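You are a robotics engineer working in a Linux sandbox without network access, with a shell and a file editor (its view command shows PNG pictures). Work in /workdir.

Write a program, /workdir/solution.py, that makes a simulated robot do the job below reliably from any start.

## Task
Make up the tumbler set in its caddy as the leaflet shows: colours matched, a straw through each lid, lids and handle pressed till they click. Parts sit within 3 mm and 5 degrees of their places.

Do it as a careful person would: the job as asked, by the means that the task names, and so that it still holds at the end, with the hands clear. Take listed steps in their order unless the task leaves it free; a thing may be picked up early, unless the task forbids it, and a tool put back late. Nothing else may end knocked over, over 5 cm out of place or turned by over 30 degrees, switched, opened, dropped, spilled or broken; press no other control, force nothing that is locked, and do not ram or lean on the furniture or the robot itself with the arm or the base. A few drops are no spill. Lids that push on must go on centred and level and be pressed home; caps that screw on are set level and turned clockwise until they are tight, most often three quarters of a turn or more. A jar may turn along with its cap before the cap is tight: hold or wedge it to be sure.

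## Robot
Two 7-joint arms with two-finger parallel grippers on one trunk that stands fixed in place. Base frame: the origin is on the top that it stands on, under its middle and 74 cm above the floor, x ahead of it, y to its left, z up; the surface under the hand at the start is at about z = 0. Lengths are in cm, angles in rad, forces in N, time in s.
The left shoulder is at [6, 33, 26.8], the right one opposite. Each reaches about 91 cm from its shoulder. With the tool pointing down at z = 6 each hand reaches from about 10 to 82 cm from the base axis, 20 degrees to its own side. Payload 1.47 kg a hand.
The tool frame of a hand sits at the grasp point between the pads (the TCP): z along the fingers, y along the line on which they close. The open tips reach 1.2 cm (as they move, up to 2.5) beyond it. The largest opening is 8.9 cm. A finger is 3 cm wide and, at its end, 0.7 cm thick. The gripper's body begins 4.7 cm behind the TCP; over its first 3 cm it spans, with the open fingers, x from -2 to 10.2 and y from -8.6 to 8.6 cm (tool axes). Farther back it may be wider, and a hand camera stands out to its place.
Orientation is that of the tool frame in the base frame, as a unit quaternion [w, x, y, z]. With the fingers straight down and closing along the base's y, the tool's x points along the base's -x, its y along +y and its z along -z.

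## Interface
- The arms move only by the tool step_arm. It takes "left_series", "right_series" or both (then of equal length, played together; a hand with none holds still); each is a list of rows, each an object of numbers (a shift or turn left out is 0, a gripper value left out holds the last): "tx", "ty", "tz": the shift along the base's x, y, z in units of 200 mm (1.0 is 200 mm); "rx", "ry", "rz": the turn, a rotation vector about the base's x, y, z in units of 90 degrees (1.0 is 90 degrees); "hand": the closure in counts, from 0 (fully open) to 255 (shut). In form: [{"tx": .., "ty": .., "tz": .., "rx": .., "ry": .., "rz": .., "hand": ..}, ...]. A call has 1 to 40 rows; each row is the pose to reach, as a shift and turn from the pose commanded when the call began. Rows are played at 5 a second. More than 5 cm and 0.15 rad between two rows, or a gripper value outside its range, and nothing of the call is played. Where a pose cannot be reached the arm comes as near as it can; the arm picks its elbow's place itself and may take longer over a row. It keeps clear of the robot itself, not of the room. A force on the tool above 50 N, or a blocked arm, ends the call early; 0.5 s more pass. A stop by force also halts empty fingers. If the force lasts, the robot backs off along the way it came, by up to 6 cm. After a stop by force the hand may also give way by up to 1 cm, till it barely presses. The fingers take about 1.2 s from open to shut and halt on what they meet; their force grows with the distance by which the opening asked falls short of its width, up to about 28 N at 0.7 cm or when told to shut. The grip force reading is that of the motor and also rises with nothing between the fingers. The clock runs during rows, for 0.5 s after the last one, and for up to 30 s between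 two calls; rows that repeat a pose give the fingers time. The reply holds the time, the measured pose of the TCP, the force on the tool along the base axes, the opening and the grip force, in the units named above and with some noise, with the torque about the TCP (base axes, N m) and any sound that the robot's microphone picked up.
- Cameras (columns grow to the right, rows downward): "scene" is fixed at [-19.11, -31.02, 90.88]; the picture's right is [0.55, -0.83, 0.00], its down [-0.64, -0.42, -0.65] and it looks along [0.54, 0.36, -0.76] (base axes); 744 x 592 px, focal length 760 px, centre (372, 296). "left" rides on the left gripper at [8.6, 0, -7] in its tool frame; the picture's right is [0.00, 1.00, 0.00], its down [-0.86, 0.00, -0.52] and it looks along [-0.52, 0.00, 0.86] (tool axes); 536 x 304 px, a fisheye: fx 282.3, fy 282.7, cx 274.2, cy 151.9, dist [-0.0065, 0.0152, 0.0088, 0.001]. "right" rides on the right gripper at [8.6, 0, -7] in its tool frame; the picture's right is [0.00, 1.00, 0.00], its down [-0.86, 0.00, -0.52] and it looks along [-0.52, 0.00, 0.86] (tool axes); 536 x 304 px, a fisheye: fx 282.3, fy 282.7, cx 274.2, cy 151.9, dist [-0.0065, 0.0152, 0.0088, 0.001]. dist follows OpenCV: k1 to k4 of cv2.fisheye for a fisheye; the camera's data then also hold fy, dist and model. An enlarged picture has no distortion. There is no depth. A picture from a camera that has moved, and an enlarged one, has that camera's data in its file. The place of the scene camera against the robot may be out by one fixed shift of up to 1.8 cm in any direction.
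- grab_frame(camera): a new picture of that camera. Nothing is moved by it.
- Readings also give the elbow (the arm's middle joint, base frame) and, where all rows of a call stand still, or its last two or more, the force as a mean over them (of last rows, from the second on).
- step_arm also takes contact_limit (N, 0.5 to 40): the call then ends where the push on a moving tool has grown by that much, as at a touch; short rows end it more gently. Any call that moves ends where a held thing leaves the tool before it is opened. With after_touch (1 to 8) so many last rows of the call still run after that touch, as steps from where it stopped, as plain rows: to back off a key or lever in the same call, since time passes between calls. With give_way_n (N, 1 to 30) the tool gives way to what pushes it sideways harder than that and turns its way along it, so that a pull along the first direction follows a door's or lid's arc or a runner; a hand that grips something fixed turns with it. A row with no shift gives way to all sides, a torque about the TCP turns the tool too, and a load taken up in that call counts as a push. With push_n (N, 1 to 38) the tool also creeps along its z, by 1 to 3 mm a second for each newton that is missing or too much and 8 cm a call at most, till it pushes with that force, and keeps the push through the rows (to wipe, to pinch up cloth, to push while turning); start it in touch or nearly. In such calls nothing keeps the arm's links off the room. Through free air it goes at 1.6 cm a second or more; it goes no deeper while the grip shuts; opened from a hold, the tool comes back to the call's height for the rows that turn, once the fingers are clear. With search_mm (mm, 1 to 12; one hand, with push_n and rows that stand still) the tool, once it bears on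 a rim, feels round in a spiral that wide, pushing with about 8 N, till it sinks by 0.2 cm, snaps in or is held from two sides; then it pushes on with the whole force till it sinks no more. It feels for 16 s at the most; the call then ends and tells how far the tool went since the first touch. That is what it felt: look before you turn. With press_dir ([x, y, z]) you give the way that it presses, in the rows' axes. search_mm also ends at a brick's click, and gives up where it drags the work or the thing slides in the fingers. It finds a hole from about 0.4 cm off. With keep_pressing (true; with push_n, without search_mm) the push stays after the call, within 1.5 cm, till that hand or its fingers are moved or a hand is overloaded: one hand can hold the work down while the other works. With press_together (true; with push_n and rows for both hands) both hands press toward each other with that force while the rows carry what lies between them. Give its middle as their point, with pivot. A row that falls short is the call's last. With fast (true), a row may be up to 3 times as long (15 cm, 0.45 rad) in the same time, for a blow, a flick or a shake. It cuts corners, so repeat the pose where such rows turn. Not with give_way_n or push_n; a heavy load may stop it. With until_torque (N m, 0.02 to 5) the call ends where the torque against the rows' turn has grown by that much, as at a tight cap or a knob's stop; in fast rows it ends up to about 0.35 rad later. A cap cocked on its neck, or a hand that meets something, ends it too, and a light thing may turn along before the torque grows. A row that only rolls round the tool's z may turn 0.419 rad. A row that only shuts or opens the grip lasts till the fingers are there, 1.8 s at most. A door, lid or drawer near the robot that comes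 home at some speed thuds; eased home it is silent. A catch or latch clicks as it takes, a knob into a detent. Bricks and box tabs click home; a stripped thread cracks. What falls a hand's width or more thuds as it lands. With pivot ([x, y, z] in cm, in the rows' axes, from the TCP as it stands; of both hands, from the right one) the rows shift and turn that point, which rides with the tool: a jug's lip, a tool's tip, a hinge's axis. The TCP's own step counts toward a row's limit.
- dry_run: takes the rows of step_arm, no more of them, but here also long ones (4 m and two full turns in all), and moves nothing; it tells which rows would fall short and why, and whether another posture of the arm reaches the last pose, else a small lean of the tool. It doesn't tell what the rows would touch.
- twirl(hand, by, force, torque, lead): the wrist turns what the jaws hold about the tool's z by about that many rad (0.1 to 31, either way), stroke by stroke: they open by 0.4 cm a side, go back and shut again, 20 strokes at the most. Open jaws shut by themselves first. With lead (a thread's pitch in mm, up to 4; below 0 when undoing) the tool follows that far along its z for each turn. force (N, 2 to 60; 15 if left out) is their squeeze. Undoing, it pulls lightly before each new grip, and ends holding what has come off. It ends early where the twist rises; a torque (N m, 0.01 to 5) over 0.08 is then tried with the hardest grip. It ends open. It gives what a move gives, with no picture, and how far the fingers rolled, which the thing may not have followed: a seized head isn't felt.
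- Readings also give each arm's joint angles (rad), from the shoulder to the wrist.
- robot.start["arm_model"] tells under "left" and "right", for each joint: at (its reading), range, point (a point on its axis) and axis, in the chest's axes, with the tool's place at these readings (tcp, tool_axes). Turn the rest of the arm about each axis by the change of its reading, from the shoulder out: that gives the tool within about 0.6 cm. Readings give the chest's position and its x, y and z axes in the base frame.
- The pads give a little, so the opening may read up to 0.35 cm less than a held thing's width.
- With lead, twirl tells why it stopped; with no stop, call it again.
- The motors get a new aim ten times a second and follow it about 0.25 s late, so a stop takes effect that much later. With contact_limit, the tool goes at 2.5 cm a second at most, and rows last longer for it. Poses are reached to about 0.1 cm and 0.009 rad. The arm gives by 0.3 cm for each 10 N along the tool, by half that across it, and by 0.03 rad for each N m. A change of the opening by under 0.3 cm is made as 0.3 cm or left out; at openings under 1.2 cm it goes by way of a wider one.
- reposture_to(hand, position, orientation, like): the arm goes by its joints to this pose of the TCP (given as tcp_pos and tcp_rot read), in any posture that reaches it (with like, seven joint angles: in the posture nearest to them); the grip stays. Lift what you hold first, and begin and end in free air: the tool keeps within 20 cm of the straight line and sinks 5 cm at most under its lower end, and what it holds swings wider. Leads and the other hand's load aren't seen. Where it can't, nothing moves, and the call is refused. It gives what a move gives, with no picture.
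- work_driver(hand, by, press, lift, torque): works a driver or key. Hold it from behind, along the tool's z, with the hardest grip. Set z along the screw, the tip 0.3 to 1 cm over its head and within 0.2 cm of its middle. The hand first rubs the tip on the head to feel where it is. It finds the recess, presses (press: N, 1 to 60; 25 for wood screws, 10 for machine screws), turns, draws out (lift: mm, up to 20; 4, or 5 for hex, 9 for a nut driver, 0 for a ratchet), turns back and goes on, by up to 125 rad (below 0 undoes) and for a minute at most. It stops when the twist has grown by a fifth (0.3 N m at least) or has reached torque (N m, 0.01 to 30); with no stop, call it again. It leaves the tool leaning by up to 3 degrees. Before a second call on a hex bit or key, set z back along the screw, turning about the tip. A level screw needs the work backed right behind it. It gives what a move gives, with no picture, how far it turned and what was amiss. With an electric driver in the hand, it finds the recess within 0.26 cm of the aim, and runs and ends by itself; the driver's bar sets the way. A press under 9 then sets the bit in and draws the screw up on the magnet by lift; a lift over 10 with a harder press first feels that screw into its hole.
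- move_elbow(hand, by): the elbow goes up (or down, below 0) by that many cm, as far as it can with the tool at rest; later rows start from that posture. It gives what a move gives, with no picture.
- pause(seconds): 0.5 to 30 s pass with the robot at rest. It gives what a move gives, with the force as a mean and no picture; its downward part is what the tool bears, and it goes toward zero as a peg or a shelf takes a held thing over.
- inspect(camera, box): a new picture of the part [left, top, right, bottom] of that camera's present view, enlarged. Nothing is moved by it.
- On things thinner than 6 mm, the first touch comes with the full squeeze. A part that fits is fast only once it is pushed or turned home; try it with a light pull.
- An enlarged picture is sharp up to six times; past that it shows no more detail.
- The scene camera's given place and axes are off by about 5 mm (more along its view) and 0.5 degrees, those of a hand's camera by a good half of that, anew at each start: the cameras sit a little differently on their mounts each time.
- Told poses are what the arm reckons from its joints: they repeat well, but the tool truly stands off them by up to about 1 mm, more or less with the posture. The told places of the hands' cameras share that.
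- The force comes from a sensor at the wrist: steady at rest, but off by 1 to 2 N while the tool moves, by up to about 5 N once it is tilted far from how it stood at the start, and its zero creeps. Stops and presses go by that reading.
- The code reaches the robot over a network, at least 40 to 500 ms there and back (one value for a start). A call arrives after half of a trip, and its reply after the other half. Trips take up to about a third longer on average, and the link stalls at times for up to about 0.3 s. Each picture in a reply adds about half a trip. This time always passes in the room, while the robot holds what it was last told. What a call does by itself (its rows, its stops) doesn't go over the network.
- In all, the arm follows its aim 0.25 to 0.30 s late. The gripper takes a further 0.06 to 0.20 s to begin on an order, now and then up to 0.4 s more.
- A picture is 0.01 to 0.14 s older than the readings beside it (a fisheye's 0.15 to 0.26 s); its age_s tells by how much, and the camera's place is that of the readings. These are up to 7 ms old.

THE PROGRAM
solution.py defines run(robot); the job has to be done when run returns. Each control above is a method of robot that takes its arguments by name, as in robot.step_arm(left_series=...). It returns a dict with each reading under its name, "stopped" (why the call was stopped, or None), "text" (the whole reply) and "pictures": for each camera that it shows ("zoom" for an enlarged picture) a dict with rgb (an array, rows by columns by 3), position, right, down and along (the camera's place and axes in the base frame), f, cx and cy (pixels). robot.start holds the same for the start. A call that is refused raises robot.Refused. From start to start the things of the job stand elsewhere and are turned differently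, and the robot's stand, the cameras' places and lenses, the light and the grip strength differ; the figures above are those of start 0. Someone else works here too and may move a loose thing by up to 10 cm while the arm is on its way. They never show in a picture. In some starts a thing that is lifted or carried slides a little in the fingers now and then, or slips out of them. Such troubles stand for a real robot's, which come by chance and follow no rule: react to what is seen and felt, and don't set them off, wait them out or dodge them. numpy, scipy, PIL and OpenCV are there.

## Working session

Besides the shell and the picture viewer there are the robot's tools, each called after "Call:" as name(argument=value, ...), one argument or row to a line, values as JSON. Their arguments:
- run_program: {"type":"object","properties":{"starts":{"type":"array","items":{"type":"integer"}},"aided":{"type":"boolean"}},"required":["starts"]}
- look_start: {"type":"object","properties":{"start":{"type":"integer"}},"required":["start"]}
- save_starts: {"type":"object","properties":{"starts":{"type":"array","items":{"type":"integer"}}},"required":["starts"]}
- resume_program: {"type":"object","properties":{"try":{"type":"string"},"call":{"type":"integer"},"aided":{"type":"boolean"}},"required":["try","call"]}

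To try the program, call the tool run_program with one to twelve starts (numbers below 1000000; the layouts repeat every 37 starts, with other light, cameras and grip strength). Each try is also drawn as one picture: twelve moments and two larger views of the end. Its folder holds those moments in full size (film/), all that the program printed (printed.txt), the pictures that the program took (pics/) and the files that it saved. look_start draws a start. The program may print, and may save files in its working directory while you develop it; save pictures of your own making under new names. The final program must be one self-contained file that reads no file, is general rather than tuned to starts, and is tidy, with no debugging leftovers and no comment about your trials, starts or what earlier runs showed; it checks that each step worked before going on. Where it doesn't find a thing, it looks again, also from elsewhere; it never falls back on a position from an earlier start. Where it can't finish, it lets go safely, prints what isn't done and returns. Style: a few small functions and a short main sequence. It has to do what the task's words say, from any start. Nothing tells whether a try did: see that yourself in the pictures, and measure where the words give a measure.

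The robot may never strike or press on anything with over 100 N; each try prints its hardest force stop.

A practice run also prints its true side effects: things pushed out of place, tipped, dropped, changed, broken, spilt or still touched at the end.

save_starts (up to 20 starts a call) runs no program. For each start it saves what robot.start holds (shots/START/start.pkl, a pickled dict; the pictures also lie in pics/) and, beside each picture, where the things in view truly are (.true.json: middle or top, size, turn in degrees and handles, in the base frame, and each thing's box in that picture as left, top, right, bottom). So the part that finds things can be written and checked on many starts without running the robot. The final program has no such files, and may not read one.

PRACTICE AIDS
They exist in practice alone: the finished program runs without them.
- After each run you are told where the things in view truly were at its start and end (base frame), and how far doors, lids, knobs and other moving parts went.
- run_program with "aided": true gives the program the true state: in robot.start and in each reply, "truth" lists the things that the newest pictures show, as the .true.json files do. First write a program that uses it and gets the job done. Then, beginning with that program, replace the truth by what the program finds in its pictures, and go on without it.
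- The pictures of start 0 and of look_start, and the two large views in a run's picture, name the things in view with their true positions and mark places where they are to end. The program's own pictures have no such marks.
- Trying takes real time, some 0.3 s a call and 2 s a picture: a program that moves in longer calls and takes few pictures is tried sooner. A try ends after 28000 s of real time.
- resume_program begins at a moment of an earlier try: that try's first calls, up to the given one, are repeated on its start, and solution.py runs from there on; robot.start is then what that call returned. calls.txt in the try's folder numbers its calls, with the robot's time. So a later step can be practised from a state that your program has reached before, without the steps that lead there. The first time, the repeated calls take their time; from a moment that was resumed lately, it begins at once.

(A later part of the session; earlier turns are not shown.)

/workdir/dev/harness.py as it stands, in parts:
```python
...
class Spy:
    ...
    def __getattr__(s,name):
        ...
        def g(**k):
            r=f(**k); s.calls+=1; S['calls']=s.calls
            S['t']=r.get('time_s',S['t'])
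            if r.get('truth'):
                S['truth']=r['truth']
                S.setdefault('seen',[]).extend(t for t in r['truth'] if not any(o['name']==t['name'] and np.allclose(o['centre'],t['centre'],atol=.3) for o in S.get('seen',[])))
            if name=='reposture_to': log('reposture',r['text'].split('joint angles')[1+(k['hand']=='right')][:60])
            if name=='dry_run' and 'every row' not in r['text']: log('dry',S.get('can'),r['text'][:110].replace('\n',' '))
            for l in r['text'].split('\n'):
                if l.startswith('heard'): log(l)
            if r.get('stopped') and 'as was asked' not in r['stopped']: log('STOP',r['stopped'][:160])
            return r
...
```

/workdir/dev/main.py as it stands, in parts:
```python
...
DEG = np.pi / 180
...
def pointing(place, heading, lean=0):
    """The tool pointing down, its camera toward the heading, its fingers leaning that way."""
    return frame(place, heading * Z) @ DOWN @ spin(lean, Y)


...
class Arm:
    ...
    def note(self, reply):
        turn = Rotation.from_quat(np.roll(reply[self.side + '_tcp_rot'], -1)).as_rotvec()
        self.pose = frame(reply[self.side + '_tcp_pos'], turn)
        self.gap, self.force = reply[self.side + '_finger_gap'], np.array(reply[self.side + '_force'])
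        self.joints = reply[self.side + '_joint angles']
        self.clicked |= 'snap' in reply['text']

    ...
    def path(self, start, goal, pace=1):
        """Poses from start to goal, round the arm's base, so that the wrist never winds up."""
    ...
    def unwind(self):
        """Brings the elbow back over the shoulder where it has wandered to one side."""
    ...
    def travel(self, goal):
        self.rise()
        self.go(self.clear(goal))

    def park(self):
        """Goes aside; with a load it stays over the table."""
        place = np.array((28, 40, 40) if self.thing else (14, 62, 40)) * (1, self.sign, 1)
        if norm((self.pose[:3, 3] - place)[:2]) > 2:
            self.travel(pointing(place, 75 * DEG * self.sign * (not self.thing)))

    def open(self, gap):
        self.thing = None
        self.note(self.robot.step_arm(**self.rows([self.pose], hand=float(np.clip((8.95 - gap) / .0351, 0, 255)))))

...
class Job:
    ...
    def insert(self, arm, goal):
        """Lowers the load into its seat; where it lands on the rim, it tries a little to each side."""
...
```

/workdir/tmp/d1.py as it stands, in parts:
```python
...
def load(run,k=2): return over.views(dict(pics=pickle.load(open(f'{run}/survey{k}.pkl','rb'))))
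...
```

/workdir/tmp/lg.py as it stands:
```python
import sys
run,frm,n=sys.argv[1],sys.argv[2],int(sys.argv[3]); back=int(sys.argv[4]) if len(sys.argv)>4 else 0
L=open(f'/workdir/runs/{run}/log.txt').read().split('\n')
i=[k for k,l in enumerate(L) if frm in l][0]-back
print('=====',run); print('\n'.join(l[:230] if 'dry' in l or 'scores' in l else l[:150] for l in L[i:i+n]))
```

Call:
run_program(
  starts=[21,22,24,25,27,35],
  aided=true,
)

```text
start 21: the program ran to its end; ended at 746 s after 305 calls; force stops 0; side effects: none; picture: runs/027_start21/film.png
truly, at the start (base frame, cm): tumbler caddy middle [35.4, 19.8, 2.0], turned 98.0 degrees; straw tumbler middle [29.4, 44.8, 6.3], turned 31.0 degrees; steel straw middle [40.5, -11.5, 9.4], turned -77.0 degrees; straw tumbler middle [18.9, 39.8, 6.3], turned 56.0 degrees; steel straw middle [41.6, -16.3, 9.4], turned -77.0 degrees; straw tumbler middle [49.4, 55.0, 6.3], turned -134.0 degrees; steel straw middle [42.7, -21.2, 9.4], turned -77.0 degrees; straw lid middle [26.2, -7.2, 1.1], turned 20.0 degrees; straw lid middle [42.2, 39.3, 1.1], turned 29.0 degrees; straw lid middle [12.8, 8.1, 1.1], turned -177.0 degrees; caddy handle middle [32.9, 3.0, 0.8], turned -97.0 degrees; straw block middle [42.2, -18.8, 2.3], turned -77.0 degrees; tumbler leaflet middle [63.3, 7.8, 13.3], turned -91.0 degrees; tumbler box middle [60.9, 42.3, 9.5], turned -90.0 degrees; tumbler box middle [60.9, 51.2, 9.5], turned -91.0 degrees; tumbler box middle [70.0, 42.3, 9.5], turned -93.0 degrees
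truly, at the end (base frame, cm): tumbler caddy middle [35.7, 19.8, 2.0], turned 98.0 degrees; straw tumbler middle [39.4, 15.3, 6.9], turned -19.0 degrees; steel straw middle [40.5, -11.5, 9.4], turned -77.0 degrees; straw tumbler middle [30.0, 19.0, 6.9], turned 18.0 degrees; steel straw middle [41.6, -16.3, 9.4], turned -77.0 degrees; straw tumbler middle [30.6, 67.8, 2.4], turned -4.0 degrees; steel straw middle [42.7, -21.2, 9.4], turned -77.0 degrees; straw lid middle [26.2, -7.2, 1.1], turned 20.0 degrees; straw lid middle [42.2, 39.3, 1.1], turned 29.0 degrees; straw lid middle [12.8, 8.1, 1.1], turned -177.0 degrees; caddy handle middle [32.9, 3.0, 0.8], turned -97.0 degrees
 115   225 STOP stopped in row 4 (left hand): the held thing left the tool; the commanded
Trouble: the blue tumbler slipped out of the fingers
Trouble: the blue tumbler is out of reach
Trouble: the blue tumbler is out of reach
Trouble: the blue tumbler is out of reach
Trouble: the blue tumbler is out of reach
Trouble: the blue tumbler is out of reach
Trouble: the blue tumbler is out of reach
Not done: blue tumbler, pink lid, green lid, blue lid, pink straw, green straw, blue straw
real 616 s

start 22: the program ran to its end; ended at 1269 s after 599 calls; force stops 0; side effects: none; picture: runs/027_start22/film.png
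truly, at the start (base frame, cm): tumbler caddy middle [38.3, 17.4, 2.0], turned -95.0 degrees; straw tumbler middle [36.9, 34.8, 6.3], turned 169.0 degrees; steel straw middle [33.5, -8.0, 9.4], turned -90.0 degrees; straw tumbler middle [22.6, 23.3, 6.3], turned 117.0 degrees; steel straw middle [33.5, -13.0, 9.4], turned -90.0 degrees; straw tumbler middle [44.7, 39.9, 6.3], turned -175.0 degrees; steel straw middle [33.5, -18.0, 9.4], turned -90.0 degrees; straw lid middle [42.8, -9.9, 1.1], turned -142.0 degrees; straw lid middle [19.5, 40.2, 1.1], turned -143.0 degrees; straw lid middle [43.9, 52.0, 1.1], turned -51.0 degrees; caddy handle middle [18.8, -14.5, 0.8], turned 26.0 degrees; tumbler leaflet middle [62.4, 13.9, 13.3], turned -85.0 degrees; straw block middle [33.5, -15.5, 2.3], turned -90.0 degrees; tumbler box middle [60.9, 42.3, 9.5], turned -90.0 degrees; tumbler box middle [70.0, 42.3, 9.5], turned -93.0 degrees; tumbler box middle [60.9, 51.2, 9.5], turned -91.0 degrees
truly, at the end (base frame, cm): tumbler caddy middle [38.4, 17.3, 2.0], turned -96.0 degrees; straw tumbler middle [36.0, 22.6, 6.9], turned 147.0 degrees; steel straw middle [36.0, 22.5, 10.0], turned -52.0 degrees; straw tumbler middle [44.2, 16.7, 6.9], turned 36.0 degrees; steel straw middle [44.6, 9.6, 0.4], turned 130.0 degrees; straw tumbler middle [35.0, 12.6, 6.9], turned 95.0 degrees; steel straw middle [44.1, 16.7, 10.0], turned 68.0 degrees; straw lid middle [36.0, 22.6, 13.2], turned -149.0 degrees; straw lid middle [44.2, 16.7, 13.2], turned 79.0 degrees; straw lid middle [35.0, 12.6, 13.2], turned -139.0 degrees; caddy handle middle [18.7, -14.7, 0.8], turned 27.0 degrees
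 114   223 STOP stopped in row 14 (left hand): the held thing left the tool; the commanded
Trouble: the blue tumbler slipped out of the fingers
 233   473 STOP stopped in row 6 (left hand): the held thing left the tool; the commanded
Trouble: the green lid slipped out of the fingers
left
 359   725 TEST DROP pink straw [40.69  3.28 37.32]
Trouble: test drop
Trouble: the blue straw is not to be seen
Trouble: the blue straw is not to be seen
Trouble: the blue straw is not to be seen
Trouble: the blue straw is not to be seen
Trouble: the blue straw is not to be seen
Trouble: the blue straw is not to be seen
Not done: blue straw, handle
real 1026 s

start 24: the program ran to its end; ended at 886 s after 425 calls; force stops 0; side effects: none; picture: runs/027_start24/film.png
truly, at the start (base frame, cm): tumbler caddy middle [28.7, 2.2, 2.0], turned 117.0 degrees; straw tumbler middle [46.1, 30.0, 6.3], turned 92.0 degrees; steel straw middle [37.0, -17.2, 9.4], turned -91.0 degrees; straw tumbler middle [46.6, 18.8, 6.3], turned -101.0 degrees; steel straw middle [36.9, -22.2, 9.4], turned -91.0 degrees; straw tumbler middle [42.7, 44.5, 6.3], turned 88.0 degrees; steel straw middle [36.9, -27.2, 9.4], turned -91.0 degrees; straw lid middle [18.1, -17.0, 1.1], turned 88.0 degrees; straw lid middle [37.1, 33.7, 1.1], turned -76.0 degrees; straw lid middle [18.9, 22.2, 1.1], turned -132.0 degrees; caddy handle middle [25.2, -34.0, 0.8], turned -33.0 degrees; straw block middle [36.9, -24.7, 2.3], turned -91.0 degrees; tumbler leaflet middle [61.6, 8.2, 13.3], turned -89.0 degrees
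truly, at the end (base frame, cm): tumbler caddy middle [28.7, 1.9, 2.0], turned 117.0 degrees; straw tumbler middle [33.6, -1.3, 6.9], turned -166.0 degrees; steel straw middle [33.5, -1.3, 10.0], turned -63.0 degrees; straw tumbler middle [23.5, -0.7, 6.9], turned -15.0 degrees; steel straw middle [23.4, -0.8, 10.0], turned -109.0 degrees; straw tumbler middle [29.1, 7.7, 6.9], turned -35.0 degrees; steel straw middle [29.0, 7.6, 10.0], turned 1.0 degrees; straw lid middle [33.6, -1.3, 13.2], turned 93.0 degrees; straw lid middle [23.5, -0.7, 13.2], turned -155.0 degrees; straw lid middle [29.1, 7.7, 13.2], turned -135.0 degrees; caddy handle middle [28.7, 1.9, 12.2], turned 116.0 degrees
 294   587 TEST DROP blue straw [33.87 -5.22 37.5 ]
Trouble: test drop
The set is made up.
real 720 s

start 25: the program ran to its end; ended at 985 s after 468 calls; force stops 0; side effects: none; picture: runs/027_start25/film.png
truly, at the start (base frame, cm): tumbler caddy middle [32.4, 3.7, 2.0], turned 175.0 degrees; straw tumbler middle [29.3, 30.9, 6.3], turned 7.0 degrees; steel straw middle [45.4, -12.5, 9.4], turned -91.0 degrees; straw tumbler middle [26.2, 20.9, 6.3], turned -126.0 degrees; steel straw middle [45.2, -17.5, 9.4], turned -91.0 degrees; straw tumbler middle [40.3, 19.2, 6.3], turned -100.0 degrees; steel straw middle [45.1, -22.5, 9.4], turned -91.0 degrees; straw lid middle [32.3, -36.9, 1.1], turned -71.0 degrees; straw lid middle [15.8, 21.8, 1.1], turned 122.0 degrees; straw lid middle [15.9, 8.3, 1.1], turned -128.0 degrees; caddy handle middle [13.2, -12.0, 0.8], turned -159.0 degrees; straw block middle [45.2, -20.0, 2.3], turned -91.0 degrees; tumbler leaflet middle [61.8, -5.5, 13.3], turned -94.0 degrees; tumbler box middle [60.9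, 32.3, 9.5], turned -90.0 degrees
truly, at the end (base frame, cm): tumbler caddy middle [33.2, 3.9, 2.0], turned 174.0 degrees; straw tumbler middle [38.5, 6.3, 6.9], turned -49.0 degrees; steel straw middle [28.5, 7.3, 10.0], turned 25.0 degrees; straw tumbler middle [32.6, -1.9, 6.9], turned -147.0 degrees; steel straw middle [38.5, 6.2, 10.0], turned -73.0 degrees; straw tumbler middle [28.5, 7.3, 6.9], turned -121.0 degrees; steel straw middle [32.6, -2.0, 10.0], turned -119.0 degrees; straw lid middle [38.5, 6.3, 13.2], turned -16.0 degrees; straw lid middle [32.6, -1.9, 13.2], turned 71.0 degrees; straw lid middle [28.5, 7.3, 13.2], turned -104.0 degrees; caddy handle middle [33.2, 3.9, 12.2], turned 174.0 degrees
  97   207 STOP stopped in row 5 (left hand): the held thing left the tool; the commanded
Trouble: the green tumbler slipped out of the fingers
 311   645 TEST DROP green straw [38.09  0.61 37.5 ]
Trouble: test drop
The set is made up.
real 817 s

start 27: the program ran to its end; ended at 1214 s after 541 calls; force stops 0; side effects: none; picture: runs/027_start27/film.png
truly, at the start (base frame, cm): tumbler caddy middle [33.5, 12.7, 2.0], turned -81.0 degrees; straw tumbler middle [52.2, 47.4, 6.3], turned -84.0 degrees; steel straw middle [40.8, -6.4, 9.4], turned -105.0 degrees; straw tumbler middle [42.7, 39.1, 6.3], turned -36.0 degrees; steel straw middle [39.6, -11.2, 9.4], turned -105.0 degrees; straw tumbler middle [14.8, 43.1, 6.3], turned 73.0 degrees; steel straw middle [38.3, -16.0, 9.4], turned -105.0 degrees; straw lid middle [17.2, -7.4, 1.1], turned -15.0 degrees; straw lid middle [14.9, 21.2, 1.1], turned 140.0 degrees; straw lid middle [21.2, 34.3, 1.1], turned 109.0 degrees; caddy handle middle [30.4, -25.8,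 0.8], turned -175.0 degrees; tumbler leaflet middle [63.7, 14.3, 13.3], turned -87.0 degrees; straw block middle [38.9, -13.6, 2.3], turned -105.0 degrees; tumbler box middle [60.9, 42.3, 9.5], turned -90.0 degrees
truly, at the end (base frame, cm): tumbler caddy middle [33.8, 12.5, 2.0], turned -81.0 degrees; straw tumbler middle [30.2, 17.0, 6.9], turned 157.0 degrees; steel straw middle [29.9, 13.1, 1.0], turned 117.0 degrees; straw tumbler middle [39.6, 13.4, 6.9], turned -12.0 degrees; steel straw middle [30.1, 16.8, 10.0], turned -88.0 degrees; straw tumbler middle [31.8, 7.1, 6.9], turned -38.0 degrees; steel straw middle [39.5, 13.4, 10.0], turned -96.0 degrees; straw lid middle [30.2, 17.0, 13.2], turned 11.0 degrees; straw lid middle [39.6, 13.4, 13.2], turned 134.0 degrees; straw lid middle [31.8, 7.1, 13.2], turned 71.0 degrees; caddy handle middle [30.4, -25.8, 0.8], turned -175.0 degrees
righ
 277   534 TEST DROP green straw [31.19 10.58 37.55]
Trouble: test drop
Trouble: the right hand did not get through: stopped in row 5 (right hand): the force on t
Trouble: the right hand did not get through: stopped in row 5 (right hand): the force on t
Trouble: the right hand did not get through: stopped in row 5 (right hand): the force on t
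Trouble: the right hand did not get through: stopped in row 5 (right hand): the force on t
Trouble: the right hand did not get through: stopped in row 5 (right hand): the force on t
Trouble: the right hand did not get through: stopped in row 5 (right hand): the force on t
Not done: blue straw, handle
real 986 s

start 35: the program ran to its end; ended at 1104 s after 529 calls; force stops 0; side effects: ts handle is still touched; picture: runs/027_start35/film.png
truly, at the start (base frame, cm): tumbler caddy middle [26.3, -0.9, 2.0], turned 113.0 degrees; straw tumbler middle [39.9, 24.7, 6.3], turned -81.0 degrees; steel straw middle [36.7, -20.4, 9.4], turned -117.0 degrees; straw tumbler middle [16.6, 22.3, 6.3], turned 170.0 degrees; steel straw middle [34.4, -24.9, 9.4], turned -117.0 degrees; straw tumbler middle [34.7, 34.6, 6.3], turned -21.0 degrees; steel straw middle [32.1, -29.3, 9.4], turned -117.0 degrees; straw lid middle [20.0, -27.4, 1.1], turned 167.0 degrees; straw lid middle [28.7, 20.9, 1.1], turned -159.0 degrees; straw lid middle [16.5, 38.5, 1.1], turned -18.0 degrees; caddy handle middle [36.4, -12.9, 1.1], turned 63.0 degrees; tumbler leaflet middle [61.0, -1.9, 13.3], turned -88.0 degrees; straw block middle [33.3, -27.1, 2.3], turned -117.0 degrees; tumbler box middle [60.9, 32.3, 9.5], turned -90.0 degrees
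truly, at the end (base frame, cm): tumbler caddy middle [26.4, -0.9, 2.0], turned 113.0 degrees; straw tumbler middle [31.1, -4.3, 6.9], turned -118.0 degrees; straw tumbler middle [21.2, -3.1, 6.9], turned 149.0 degrees; steel straw middle [27.2, 4.8, 10.0], turned 60.0 degrees; straw tumbler middle [27.2, 4.9, 6.9], turned -88.0 degrees; steel straw middle [21.3, -3.2, 10.0], turned -65.0 degrees; straw lid middle [31.1, -4.3, 13.2], turned 144.0 degrees; straw lid middle [21.2, -3.1, 13.2], turned 152.0 degrees; straw lid middle [27.2, 4.9, 13.2], turned -67.0 degrees; caddy handle middle [37.4, -12.8, 33.1], turned 64.0 degrees; straw block middle [33.3, -27.2, 2.3], turned -117.0 degrees; tumbler leaflet middle [61.0, -1.9, 13.3], turned -88.0 degrees
Trouble: the pink lid is not where it should be
 290   588 TEST DROP pink straw [21.59 -7.35 37.52]
Trouble: test drop
Trouble: the right hand did not get through: stopped in row 3 (right hand): the force on t
Trouble: the left hand did not get through: stopped in row 2 (left hand): the force on the
Trouble: the left hand did not get through: out of reach
Trouble: the left hand did not get through: out of reach
Trouble: the left hand did not get through: out of reach
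Trouble: the left hand did not get through: out of reach
Trouble: the left hand did not get through: out of reach
Trouble: the left hand did not get through: out of reach
Trouble: the left hand did not get through: out of reach
Not done: handle
real 919 s
```

```bash
cd /workdir && python tmp/lg.py 027_start35 'pick handle' 60 0 | cut -c1-250
```

```text
===== 027_start35
 501  1052 pick handle
 501  1052     costs [5.   5.96 7.15 7.35 9.62]
 510  1079   fit#78 pick q0.77 d[ 0.01  0.04 -0.06] t[-0.   0.3 -0. ] -> [26.2  -7.55  1.53]
 512  1084     touch left False [ 34.49 -11.85   2.69] roll 30 tilt [ 0.17 -0.2   0.  ] gap 3.36 F [ 0.  -0.9 -0.5]
 513  1084   fit#79 pick q0.94 d[0.07 0.07 0.  ] t[ 0.4  0.1 -0. ] -> [26.23 -7.49  1.46]
 514  1086     seize left None [ 34.5  -11.85   2.69] roll 30 tilt [ 0.05 -0.22 -0.  ] gap 1.56 F [ 0.1 -1.  -0.5]
Trouble: the left hand did not get through: out of reach
 516  1088 survey
Trouble: the left hand did not get through: out of reach
 518  1092 survey
Trouble: the left hand did not get through: out of reach
 521  1096 survey
Trouble: the left hand did not get through: out of reach
 523  1097 survey
Trouble: the left hand did not get through: out of reach
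 525  1099 survey
Trouble: the left hand did not get through: out of reach
 527  1101 survey
Trouble: the left hand did not get through: out of reach
Not done: handle
```

View /workdir/runs/027_start35/film.png

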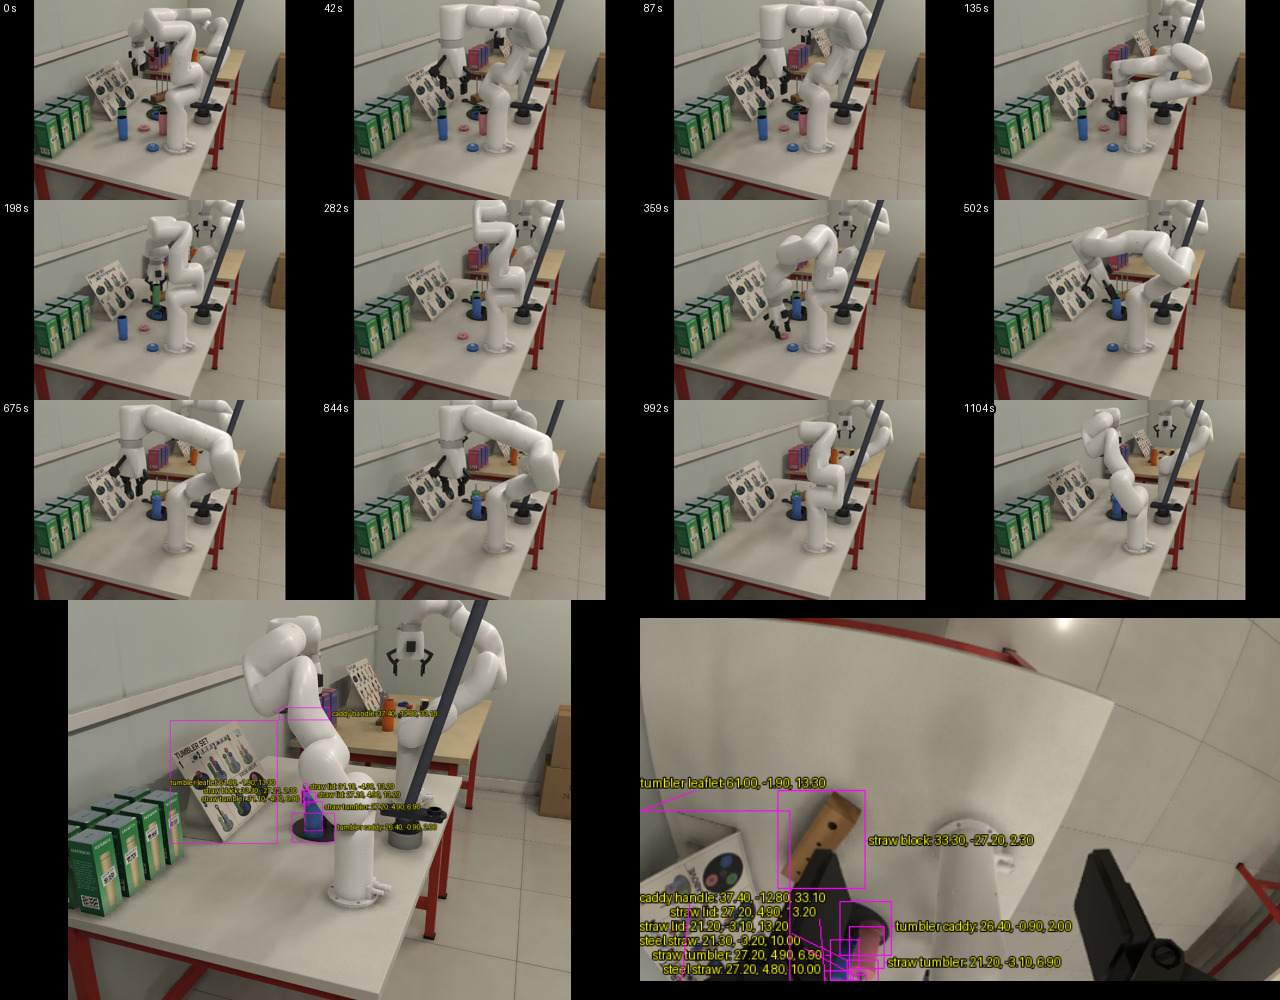

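```bash
cd /workdir && grep -E 'reposture|dry' runs/027_start35/log.txt | cut -c1-260 | tail -12; sed -n 498,530p runs/027_start35/calls.txt | tr '\n' ';'; sed -i "s/            if r.get('stopped') and 'as was asked' not in/            if name=='step_arm' and ('short' in r['text'] or 'reach' in r['text']): log('SHORT',r['text'].split('time_s')[0][:300].replace('\\\\n',' '),[r[s+'_joint angles'] for s in('left','right') if s+'_series' in k])\n&/" dev/harness.py; cat > solution.py <<'EOF'
import sys
sys.path.insert(0,'/workdir/dev')
import numpy as np
def run(robot):
    print(robot.start['text'][:900])
    r=robot.step_arm(left_series=[dict(tz=.1)]*2); print(r['text'][:900])
    r=robot.dry_run(left_series=[dict(tz=.1)]*2); print(r['text'][:900])
EOF
```

```text
 413   852 dry (r32 az-28 z40 roll-62 t-0,-0) (r30 az76 z30 roll85 t-0,0) (r30 az76 z3 roll85 t-0,0) right hand would fall short: row 7, 8, 9, 10, 11 (row 7: the arm would meet the robot's body; short by 1.4 cm 
 415   869 dry (r30 az74 z40 roll1 t0,0) (r37 az-79 z30 roll-120 t-0,0) (r37 az-79 z3 roll-120 t-0,0) left hand would fall short: row 7, 8, 9, 10, 11, 12 (row 7: the arm would meet the robot's body; short by 0.6 
 416   869 dry (r30 az-75 z40 roll-0 t-0,-0) (r30 az70 z30 roll91 t-0,15) (r30 az70 z3 roll91 t-0,15) right hand would fall short: row 7, 8, 9, 10, 11 (row 7: the arm would meet the robot's body; short by 0.8 cm 
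 417   869 dry (r30 az-75 z40 roll-0 t-0,-0) (r30 az73 z30 roll88 t-0,0) (r30 az73 z3 roll88 t-0,0) right hand would fall short: row 7, 8, 9, 10 (row 7: the arm would meet the robot's body; short by 1.5 cm and 
 418   869 dry (r30 az74 z40 roll1 t0,0) (r39 az-74 z30 roll-125 t-0,15) (r39 az-74 z3 roll-125 t-0,15) left hand would fall short: row 7, 8, 9, 10, 11, 12 (row 7: the arm would meet the robot's body; short by 0.6 
 419   869 dry (r30 az74 z40 roll1 t0,0) (r38 az-77 z30 roll-122 t-0,-0) (r38 az-77 z3 roll-122 t-0,-0) left hand would fall short: row 7, 8, 9, 10, 11, 12 (row 7: the arm would meet the robot's body; short by 0.6 
 420   869 dry (r30 az-75 z40 roll-0 t-0,-0) (r30 az73 z30 roll88 t-0,15) (r30 az73 z3 roll88 t-0,15) right hand would fall short: row 7, 8, 9, 10, 11 (row 7: the arm would meet the robot's body; short by 1.0 cm 
 421   869 dry (r30 az74 z40 roll1 t0,0) (r38 az-77 z30 roll-122 t-0,15) (r38 az-77 z3 roll-122 t-0,15) left hand would fall short: row 7, 8, 9, 10, 11, 12 (row 7: the arm would meet the robot's body; short by 0.6 
 459   950 dry (r31 az-33 z42 roll-57 t0,-0) (r30 az70 z30 roll92 t-0,15) (r30 az70 z3 roll92 t-0,15) right hand would fall short: row 7, 8, 9, 10, 11 (row 7: the arm would meet the robot's body; short by 1.4 cm 
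 460   950 dry (r31 az-33 z42 roll-57 t0,-0) (r30 az74 z30 roll89 t-0,0) (r30 az74 z3 roll89 t-0,0) right hand would fall short: row 7, 8, 9, 10, 11 (row 7: the arm would meet the robot's body; short by 1.3 cm 
 462   969 dry (r30 az74 z40 roll0 t-0,-0) (r39 az-75 z30 roll-123 t-0,15) (r39 az-75 z3 roll-123 t-0,15) left hand would fall short: row 7, 8, 9, 10, 11, 12 (row 7: the arm would meet the robot's body; short by 0.6 
 463   969 dry (r30 az74 z40 roll0 t-0,-0) (r39 az-77 z30 roll-120 t-0,-0) (r39 az-77 z3 roll-120 t-0,-0) left hand would fall short: row 7, 8, 9, 10, 11, 12 (row 7: the arm would meet the robot's body; short by 0.7 
498 1049.7 s step_arm;499 1051.0 s step_arm;500 1052.5 s step_arm;501 1052.6 s inspect;502 1054.1 s step_arm;503 1058.9 s step_arm;504 1061.2 s step_arm;505 1061.3 s dry_run;506 1062.6 s step_arm;507 1067.2 s step_arm;508 1070.5 s step_arm;509 1078.8 s step_arm;510 1078.9 s inspect;511 1083.2 s step_arm;512 1084.5 s step_arm;513 1084.7 s grab_frame;514 1086.3 s step_arm;515 1087.2 s step_arm;516 1088.5 s step_arm;517 1090.5 s step_arm;518 1091.8 s step_arm;519 1093.3 s step_arm;520 1094.2 s step_arm;521 1095.5 s step_arm;522 1096.3 s step_arm;523 1097.4 s step_arm;524 1098.3 s step_arm;525 1099.2 s step_arm;526 1100.0 s step_arm;527 1100.9 s step_arm;528 1101.8 s step_arm;529 1103.5 s step_arm;
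```

Call:
resume_program(
  try="027_start35",
  call=516,
  aided=false,
)

```text
start 35: the program ran to its end; ended at 1090 s after 2 calls; force stops 0; side effects: ts handle is still touched; picture: runs/028_start35/film.png
truly, at the start (base frame, cm): tumbler caddy middle [26.3, -0.9, 2.0], turned 113.0 degrees; straw tumbler middle [39.9, 24.7, 6.3], turned -81.0 degrees; steel straw middle [36.7, -20.4, 9.4], turned -117.0 degrees; straw tumbler middle [16.6, 22.3, 6.3], turned 170.0 degrees; steel straw middle [34.4, -24.9, 9.4], turned -117.0 degrees; straw tumbler middle [34.7, 34.6, 6.3], turned -21.0 degrees; steel straw middle [32.1, -29.3, 9.4], turned -117.0 degrees; straw lid middle [20.0, -27.4, 1.1], turned 167.0 degrees; straw lid middle [28.7, 20.9, 1.1], turned -159.0 degrees; straw lid middle [16.5, 38.5, 1.1], turned -18.0 degrees; caddy handle middle [36.4, -12.9, 1.1], turned 63.0 degrees; tumbler leaflet middle [61.0, -1.9, 13.3], turned -88.0 degrees; straw block middle [33.3, -27.1, 2.3], turned -117.0 degrees; tumbler box middle [60.9, 32.3, 9.5], turned -90.0 degrees
truly, at the end (base frame, cm): tumbler caddy middle [26.4, -0.9, 2.0], turned 113.0 degrees; straw tumbler middle [31.1, -4.3, 6.9], turned -118.0 degrees; steel straw middle [31.1, -4.4, 10.0], turned -80.0 degrees; straw tumbler middle [21.2, -3.1, 6.9], turned 149.0 degrees; steel straw middle [27.2, 4.8, 10.0], turned 60.0 degrees; straw tumbler middle [27.2, 4.9, 6.9], turned -88.0 degrees; steel straw middle [21.3, -3.2, 10.0], turned -65.0 degrees; straw lid middle [31.1, -4.3, 13.2], turned 144.0 degrees; straw lid middle [21.2, -3.1, 13.2], turned 152.0 degrees; straw lid middle [27.2, 4.9, 13.2], turned -67.0 degrees; caddy handle middle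 [36.4, -13.4, 4.3], turned 62.0 degrees; straw block middle [33.3, -27.2, 2.3], turned -117.0 degrees; tumbler leaflet middle [61.0, -1.9, 13.3], turned -88.0 degrees
time_s: 1088.5
left_tcp_pos: [34.46, -12.34, 3.81]
left_tcp_rot: [-0.001, 0.971, -0.239, 0.001]
left_force: [-0.2, -1.1, -1.4]
left_mean force: [-0.03, -1.1, -1.36]
left_ft_torque: [0.2, -0.04, -0.01]
left_finger_gap: 1.56
left_grasp_force: 28.7
left_joint angles: [3.06, -1.499, -1.576, 1.866, -1.506, 1.546, 1.3]
left_elbow: [35.61, 30.22, 28.91]
right_tcp_pos: [14.05, -61.94, 39.93]
right_tcp_rot: [-0.001, 0.793, -0.609, -0.003]
right_force: [-0.1, -0.5, -0.2]
right_mean force: [-0.28, -0.44, -0.05]
right_ft_torque: [0.09, -0.02, 0.01]
right_finger_gap: 4.56
right_grasp_force: 0.0
right_joint angles: [0.148, -0.998, -0.688, 1.993, -0.609, 1.955, 0.785]
right_elbow: [-15.69, -39.61, 46.1]
right joints allow a turn about the tool's z of: [2.967, -4.363]
chest position: [-0.0, 0.01, 26.8]
chest axes: [[1.0, 0.0, 0.0], [0.0, 1.0, 0.0], [0.0, 0.0, 1.0]]
time_s: 1089.5
left_tcp_pos: [34.43, -12.34, 5.87]
left_tcp_rot: [-0.001, 0.971, -0.239, 0.001]
left_force: [0.2, -0.8, -1.5]
left_ft_torque: [0.17, 0.03, -0.02]
left_finger_gap: 1.56
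left_grasp_force: 27.8
left_joint angles: [3.058, -1.47, -1.545, 1.861, -1.47, 1.567, 1.299]
left_elbow: [35.49, 30.18, 29.89]
right_tcp_pos: [14.06, -61.94, 39.94]
right_tcp_rot: [-0.001, 0.793, -0.609, -0.003]
right_force: [-0.3, -0.5, -0.1]
right_ft_torque: [0.09, -0.04, 0.01]
right_finger_gap: 4.56
right_grasp_force: 0.0
right_joint angles: [0.148, -0.998, -0.688, 1.993, -0.609, 1.955, 0.785]
right_elbow: [-15.69, -39.61, 46.1]
left joints allow a turn about the tool's z of: [4.363, -1.745]
chest position: [-0.0, 0.01, 26.8]
chest axes: [[1.0, 0.0, 0.0], [0.0, 1.0, 0.0], [0.0, 0.0, 1.0]]
every row is in reach
```

```bash
cd /workdir && grep -c reposture runs/027_start*/log.txt; grep -E 'reposture' runs/027_start35/log.txt | cut -c1-120 | head; python - <<'EOF'
import pickle
s=pickle.load(open('shots/35/start.pkl','rb'))
for j in s['arm_model']['left']['joints'] if 'joints' in s['arm_model']['left'] else [s['arm_model']['left']]: print(j)
EOF
cat > solution.py <<'EOF'
import sys
sys.path.insert(0,'/workdir/dev')
import main as M, numpy as np
from main import *
def run(robot):
    job=Job(robot); L,R=job.arms; R.park()
    def show(t,r): print(t,np.round(r['left_tcp_pos']),r['left_joint angles'],np.round(r['left_elbow']))
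    def trip(tag,lift):
        print(tag)
        for x,y,h in ((14,62,75),(30,20,0),(34.5,-12,-28),(27,0,30),(50,50,40),(18,-15,-100),(45,-5,-60),(20,20,0),(14,62,75)):
            try: L.travel(pointing((x,y,34),h*DEG))
            except Miss as m: print(m)
            r=robot.pause(seconds=.5); show(' ',r)
            if lift:
                r=robot.move_elbow(hand='left',by=30); L.note(r); show('    up',r)
    trip('plain',0); L.joints[2]=2; L.unwind(); trip('lifted',1)
EOF
```

```text
runs/027_start21/log.txt:5
runs/027_start22/log.txt:3
runs/027_start24/log.txt:0
runs/027_start25/log.txt:1
runs/027_start27/log.txt:4
runs/027_start35/log.txt:2
  80   166 reposture : [1.061, -0.04, 0.106, 1.618, 0.007, 1.836, -0.002]
 394   814 reposture : [1.227, -0.01, -0.792, 1.314, -0.009, 1.826, -1.138]
{'at': [0.56741, -0.10856, 0.16074, 2.01271, 0.01763, 1.23657, -2.42042], 'range': [[-3.05433, 3.05433], [-2.02458, 2.05949], [-3.05433, 3.05433], [-0.05236, 3.15905], [-3.05433, 3.05433], [-1.65806, 3.10669], [-3.05433, 3.05433]], 'point': [[6.0, 33.0, 0.0], [6.0, 33.0, 0.0], [3.32, 34.71, 29.13], [7.22, 31.23, 29.69], [33.33, 8.08, 25.76], [33.33, 8.08, 25.76], [39.03, 3.07, 16.06]], 'axis': [[0.0, 0.0, -1.0], [0.5375, 0.8433, 0.0], [0.0913, -0.0582, -0.9941], [0.6648, 0.7468, 0.0173], [-0.7093, 0.6237, 0.3285], [0.6605, 0.7508, 0.0007], [-0.0001, -0.0009, 1.0]], 'slides': [False, False, False, False, False, False, False], 'tcp': [39.03, 3.08, 1.08], 'tool_axes': [[-1.0, 0.0005, -0.0001], [0.0005, 1.0, 0.0009], [0.0001, 0.0009, -1.0]]}
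```

Call:
run_program(
  starts=[35],
  aided=true,
)

```text
start 35: the program ran to its end; ended at 110 s after 53 calls; force stops 0; side effects: none; picture: runs/029_start35/film.png
truly, at the start (base frame, cm): tumbler caddy middle [26.3, -0.9, 2.0], turned 113.0 degrees; straw tumbler middle [39.9, 24.7, 6.3], turned -81.0 degrees; steel straw middle [36.7, -20.4, 9.4], turned -117.0 degrees; straw tumbler middle [16.6, 22.3, 6.3], turned 170.0 degrees; steel straw middle [34.4, -24.9, 9.4], turned -117.0 degrees; straw tumbler middle [34.7, 34.6, 6.3], turned -21.0 degrees; steel straw middle [32.1, -29.3, 9.4], turned -117.0 degrees; straw lid middle [20.0, -27.4, 1.1], turned 167.0 degrees; straw lid middle [28.7, 20.9, 1.1], turned -159.0 degrees; straw lid middle [16.5, 38.5, 1.1], turned -18.0 degrees; caddy handle middle [36.4, -12.9, 1.1], turned 63.0 degrees; tumbler leaflet middle [61.0, -1.9, 13.3], turned -88.0 degrees; straw block middle [33.3, -27.1, 2.3], turned -117.0 degrees; tumbler box middle [60.9, 32.3, 9.5], turned -90.0 degrees
truly, at the end (base frame, cm): tumbler caddy middle [26.3, -0.9, 2.0], turned 113.0 degrees; straw tumbler middle [39.9, 24.7, 6.3], turned -81.0 degrees; steel straw middle [36.7, -20.4, 9.4], turned -117.0 degrees; straw tumbler middle [16.6, 22.3, 6.3], turned 170.0 degrees; steel straw middle [34.4, -24.9, 9.4], turned -117.0 degrees; straw tumbler middle [34.7, 34.6, 6.3], turned -21.0 degrees; steel straw middle [32.1, -29.3, 9.4], turned -117.0 degrees; straw lid middle [20.0, -27.4, 1.1], turned 167.0 degrees; straw lid middle [28.7, 20.9, 1.1], turned -159.0 degrees; straw lid middle [16.5, 38.5, 1.1], turned -18.0 degrees; caddy handle middle [36.4, -12.9, 1.1], turned 63.0 degrees
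plain
  [14. 62. 34.] [-0.817, -0.651, -0.333, 2.255, -0.201, 1.513, 0.229] [-5. 24. 53.]
  [30. 20. 34.] [-0.11, -0.778, 0.386, 2.307, 0.267, 1.578, 0.176] [-11.  29.  51.]
  [ 35. -12.  34.] [0.195, 0.307, 0.986, 1.477, -0.253, 1.489, 0.695] [16. 26. 54.]
  [27.  0. 34.] [-0.019, -0.469, 0.805, 2.007, 0.326, 1.482, 1.213] [-4. 29. 55.]
  [50. 50. 34.] [-0.513, -0.019, 0.14, 1.742, 0.005, 1.424, 0.328] [10. 35. 56.]
  [ 18. -15.  34.] [0.314, 0.113, 1.077, 1.649, -0.099, 1.438, -0.34] [10. 27. 56.]
  [45. -5. 34.] [0.15, 0.307, 0.768, 1.421, -0.209, 1.494, -0.138] [18. 28. 54.]
  [20. 20. 34.] [0.005, -1.105, 0.344, 2.433, 0.314, 1.78, 0.23] [-18.  31.  44.]
  [14. 62. 34.] [-0.78, -0.66, -0.356, 2.255, -0.22, 1.517, 0.25] [-5. 24. 53.]
lifted
  [14. 62. 34.] [-1.239, -0.604, -0.04, 2.26, -0.028, 1.485, 0.033] [ 2. 21. 54.]
    up [14. 62. 34.] [-1.239, -0.604, -0.04, 2.26, -0.028, 1.485, 0.033] [ 2. 21. 54.]
  [30. 20. 34.] [-0.478, -0.925, 0.565, 2.293, 0.45, 1.676, -0.056] [-11.  21.  48.]
    up [30. 20. 34.] [0.33, -0.71, 0.106, 2.325, 0.073, 1.522, 0.412] [-8. 37. 52.]
  [ 34. -12.  34.] [0.586, 0.216, 0.49, 1.477, -0.103, 1.475, 0.592] [14. 25. 54.]
    up [ 34. -12.  34.] [0.586, 0.216, 0.49, 1.477, -0.103, 1.475, 0.592] [14. 25. 54.]
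  [27. -0. 34.] [0.494, -0.325, 0.428, 2.018, 0.129, 1.426, 1.4] [ 1. 33. 56.]
    up [27. -0. 34.] [0.494, -0.325, 0.428, 2.018, 0.129, 1.426, 1.4] [ 1. 33. 56.]
  [50. 50. 34.] [-0.079, -0.028, -0.284, 1.749, -0.009, 1.419, 0.332] [10. 35. 56.]
    up [50. 50. 34.] [-0.079, -0.028, -0.284, 1.749, -0.009, 1.419, 0.332] [10. 35. 56.]
  [ 18. -15.  34.] [0.759, 0.068, 0.588, 1.653, -0.035, 1.433, -0.394] [ 9. 26. 56.]
    up [ 18. -15.  34.] [0.759, 0.068, 0.588, 1.653, -0.035, 1.433, -0.394] [ 9. 26. 56.]
  [45. -5. 34.] [0.567, 0.241, 0.246, 1.428, -0.058, 1.478, -0.237] [15. 26. 54.]
    up [45. -5. 34.] [0.567, 0.241, 0.246, 1.428, -0.058, 1.478, -0.237] [15. 26. 54.]
  [20. 20. 34.] [0.41, -1.011, 0.169, 2.447, 0.143, 1.702, 0.522] [-15.  41.  47.]
    up [20. 20. 34.] [0.672, -0.991, 0.038, 2.452, 0.031, 1.684, 0.7] [-11.  46.  47.]
  [14. 62. 34.] [-0.063, -0.972, -0.714, 2.206, -0.576, 1.742, 0.686] [-16.  35.  47.]
    up [14. 62. 34.] [-0.773, -0.654, -0.365, 2.248, -0.216, 1.522, 0.257] [-5. 25. 53.]
```

```bash
cd /workdir && python tmp/lg.py 027_start21 'slip at' 34 4 | cut -c1-230 | grep -v ' dry ' ; grep -c ' dry ' runs/027_start21/log.txt
```

```text
===== 027_start21
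 111   220     touch left False [49.59 55.19 11.02] roll 138 tilt [-0.04  0.34  0.  ] gap 6.67 F [ 0.5  0.2 -0.2]
 112   220   fit#16 pick q0.75 d[0.01 0.01 0.  ] t[0. 0. 0.] -> [49.61 55.12  0.  ]
 113   222     seize left None [49.61 55.18 11.06] roll 138 tilt [-0.04  0.34 -0.  ] gap 4.97 F [0.4 0.3 0.2]
 115   225 STOP stopped in row 4 (left hand): the held thing left the tool; the commanded pose is now the measured one
 115   225     slip at [49.59 55.12 27.  ]
Trouble: the blue tumbler slipped out of the fingers
 117   227 survey
 146   285   fit#17 locate_caddy q0.22 d[ 0.15 -0.41  0.  ] t[ 0.   0.  -0.9] -> [35.79 19.89  0.  ]
 146   285     fallen [('mbler', [30.7, 67.8, 2.4], -3.0, 89), ('andle', [32.9, 3.0, 0.8], -97.0, 90)]
 146   285   fit#18 detect q0.50 d[0.47 0.57 0.15] t[ 1.6 -0.3 -0. ] -> [44.29  1.45  0.33]
 146   285   fit#19 detect q0.28 d[ 0.11 -0.08  1.29] t[ 0.4 -0.1 -0. ] -> [30.21 62.27  2.34]
 146   285   fit#20 detect q0.08 d[ 2.37 -0.3   0.52] t[-9.1 -2.3  0.2] -> [10.77  9.46  0.08]
 146   285   fit#21 detect q0.04 d[1.51 0.16 0.95] t[-0.8  1.1 -0. ] -> [10.86  7.44  0.94]
 146   285     scores dark120:1.19 dark600:1.03 dark600:0.42 blue1:0.43 blue120:1.35 blue120:0.64 blue120:0.63 pink1:1.22 green1:1.18 blue1:1.02 line1:0.62 line1:0.61 line1:0.60
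 146   285     bt:(30.2,62.3 ax[0.11 0.99 0.  ]) pl:(42.5,39.5) gl:(26.0,-7.0) bl:(13.0,8.5) ps:(40.5,-11.5) gs:(41.5,-16.5) bs:(42.5,-21.0) hh:(44.3,
 146   285 pick blue tumbler
 146   285     costs [0.05 0.25 0.25 0.46 0.66]
Trouble: the blue tumbler is out of reach
 148   312 survey
 176   369   fit#22 locate_caddy q0.24 d[ 0.17 -0.41  0.  ] t[ 0.   0.  -0.9] -> [35.77 19.88  0.  ]
 176   369     fallen [('mbler', [30.6, 67.8, 2.4], -4.0, 89), ('andle', [32.9, 3.0, 0.8], -97.0, 90)]
 176   369   fit#23 detect q0.51 d[0.28 0.57 0.15] t[ 1.6  0.1 -0.2] -> [44.29  1.45  0.52]
 176   369   fit#24 detect q0.34 d[-0.09  0.39  1.21] t[3.7 1.1 0. ] -> [30.17 62.23  2.54]
 176   369   fit#25 detect q0.04 d[ 0.28 -0.21  0.79] t[0.9 0.2 0. ] -> [10.81  7.05  2.17]
 176   369     scores dark120:1.16 dark600:1.02 dark600:0.49 blue1:0.36 blue120:1.30 blue120:0.65 blue120:0.39 pink1:1.22 green1:1.15 blue1:1.05 line1:0.65 line1:0.60 line1:0.58
 176   369     bt:(30.2,62.2 ax[ 0.12  0.99 -0.02]) pl:(42.5,39.5) gl:(26.0,-7.0) bl:(13.0,8.0) ps:(40.5,-11.5) gs:(41.5,-16.5) bs:(42.5,-21.0) hh:(44
 176   369 pick blue tumbler
 176   369     costs [0.05 0.25 0.25 0.46 0.66]
Trouble: the blue tumbler is out of reach
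 178   396 survey
 204   450 reposture : [0.51, 0.08, -0.005, 1.204, -0.005, 1.854, -1.068]
right_e
 208   457   fit#26 locate_caddy q0.26 d[ 0.21 -0.38  0.  ] t[ 0.   0.  -0.9] -> [35.73 19.84  0.  ]
 208   457     fallen [('mbler', [30.6, 67.8, 2.4], -4.0, 89), ('andle', [32.9, 3.0, 0.8], -97.0, 90)]
0
```

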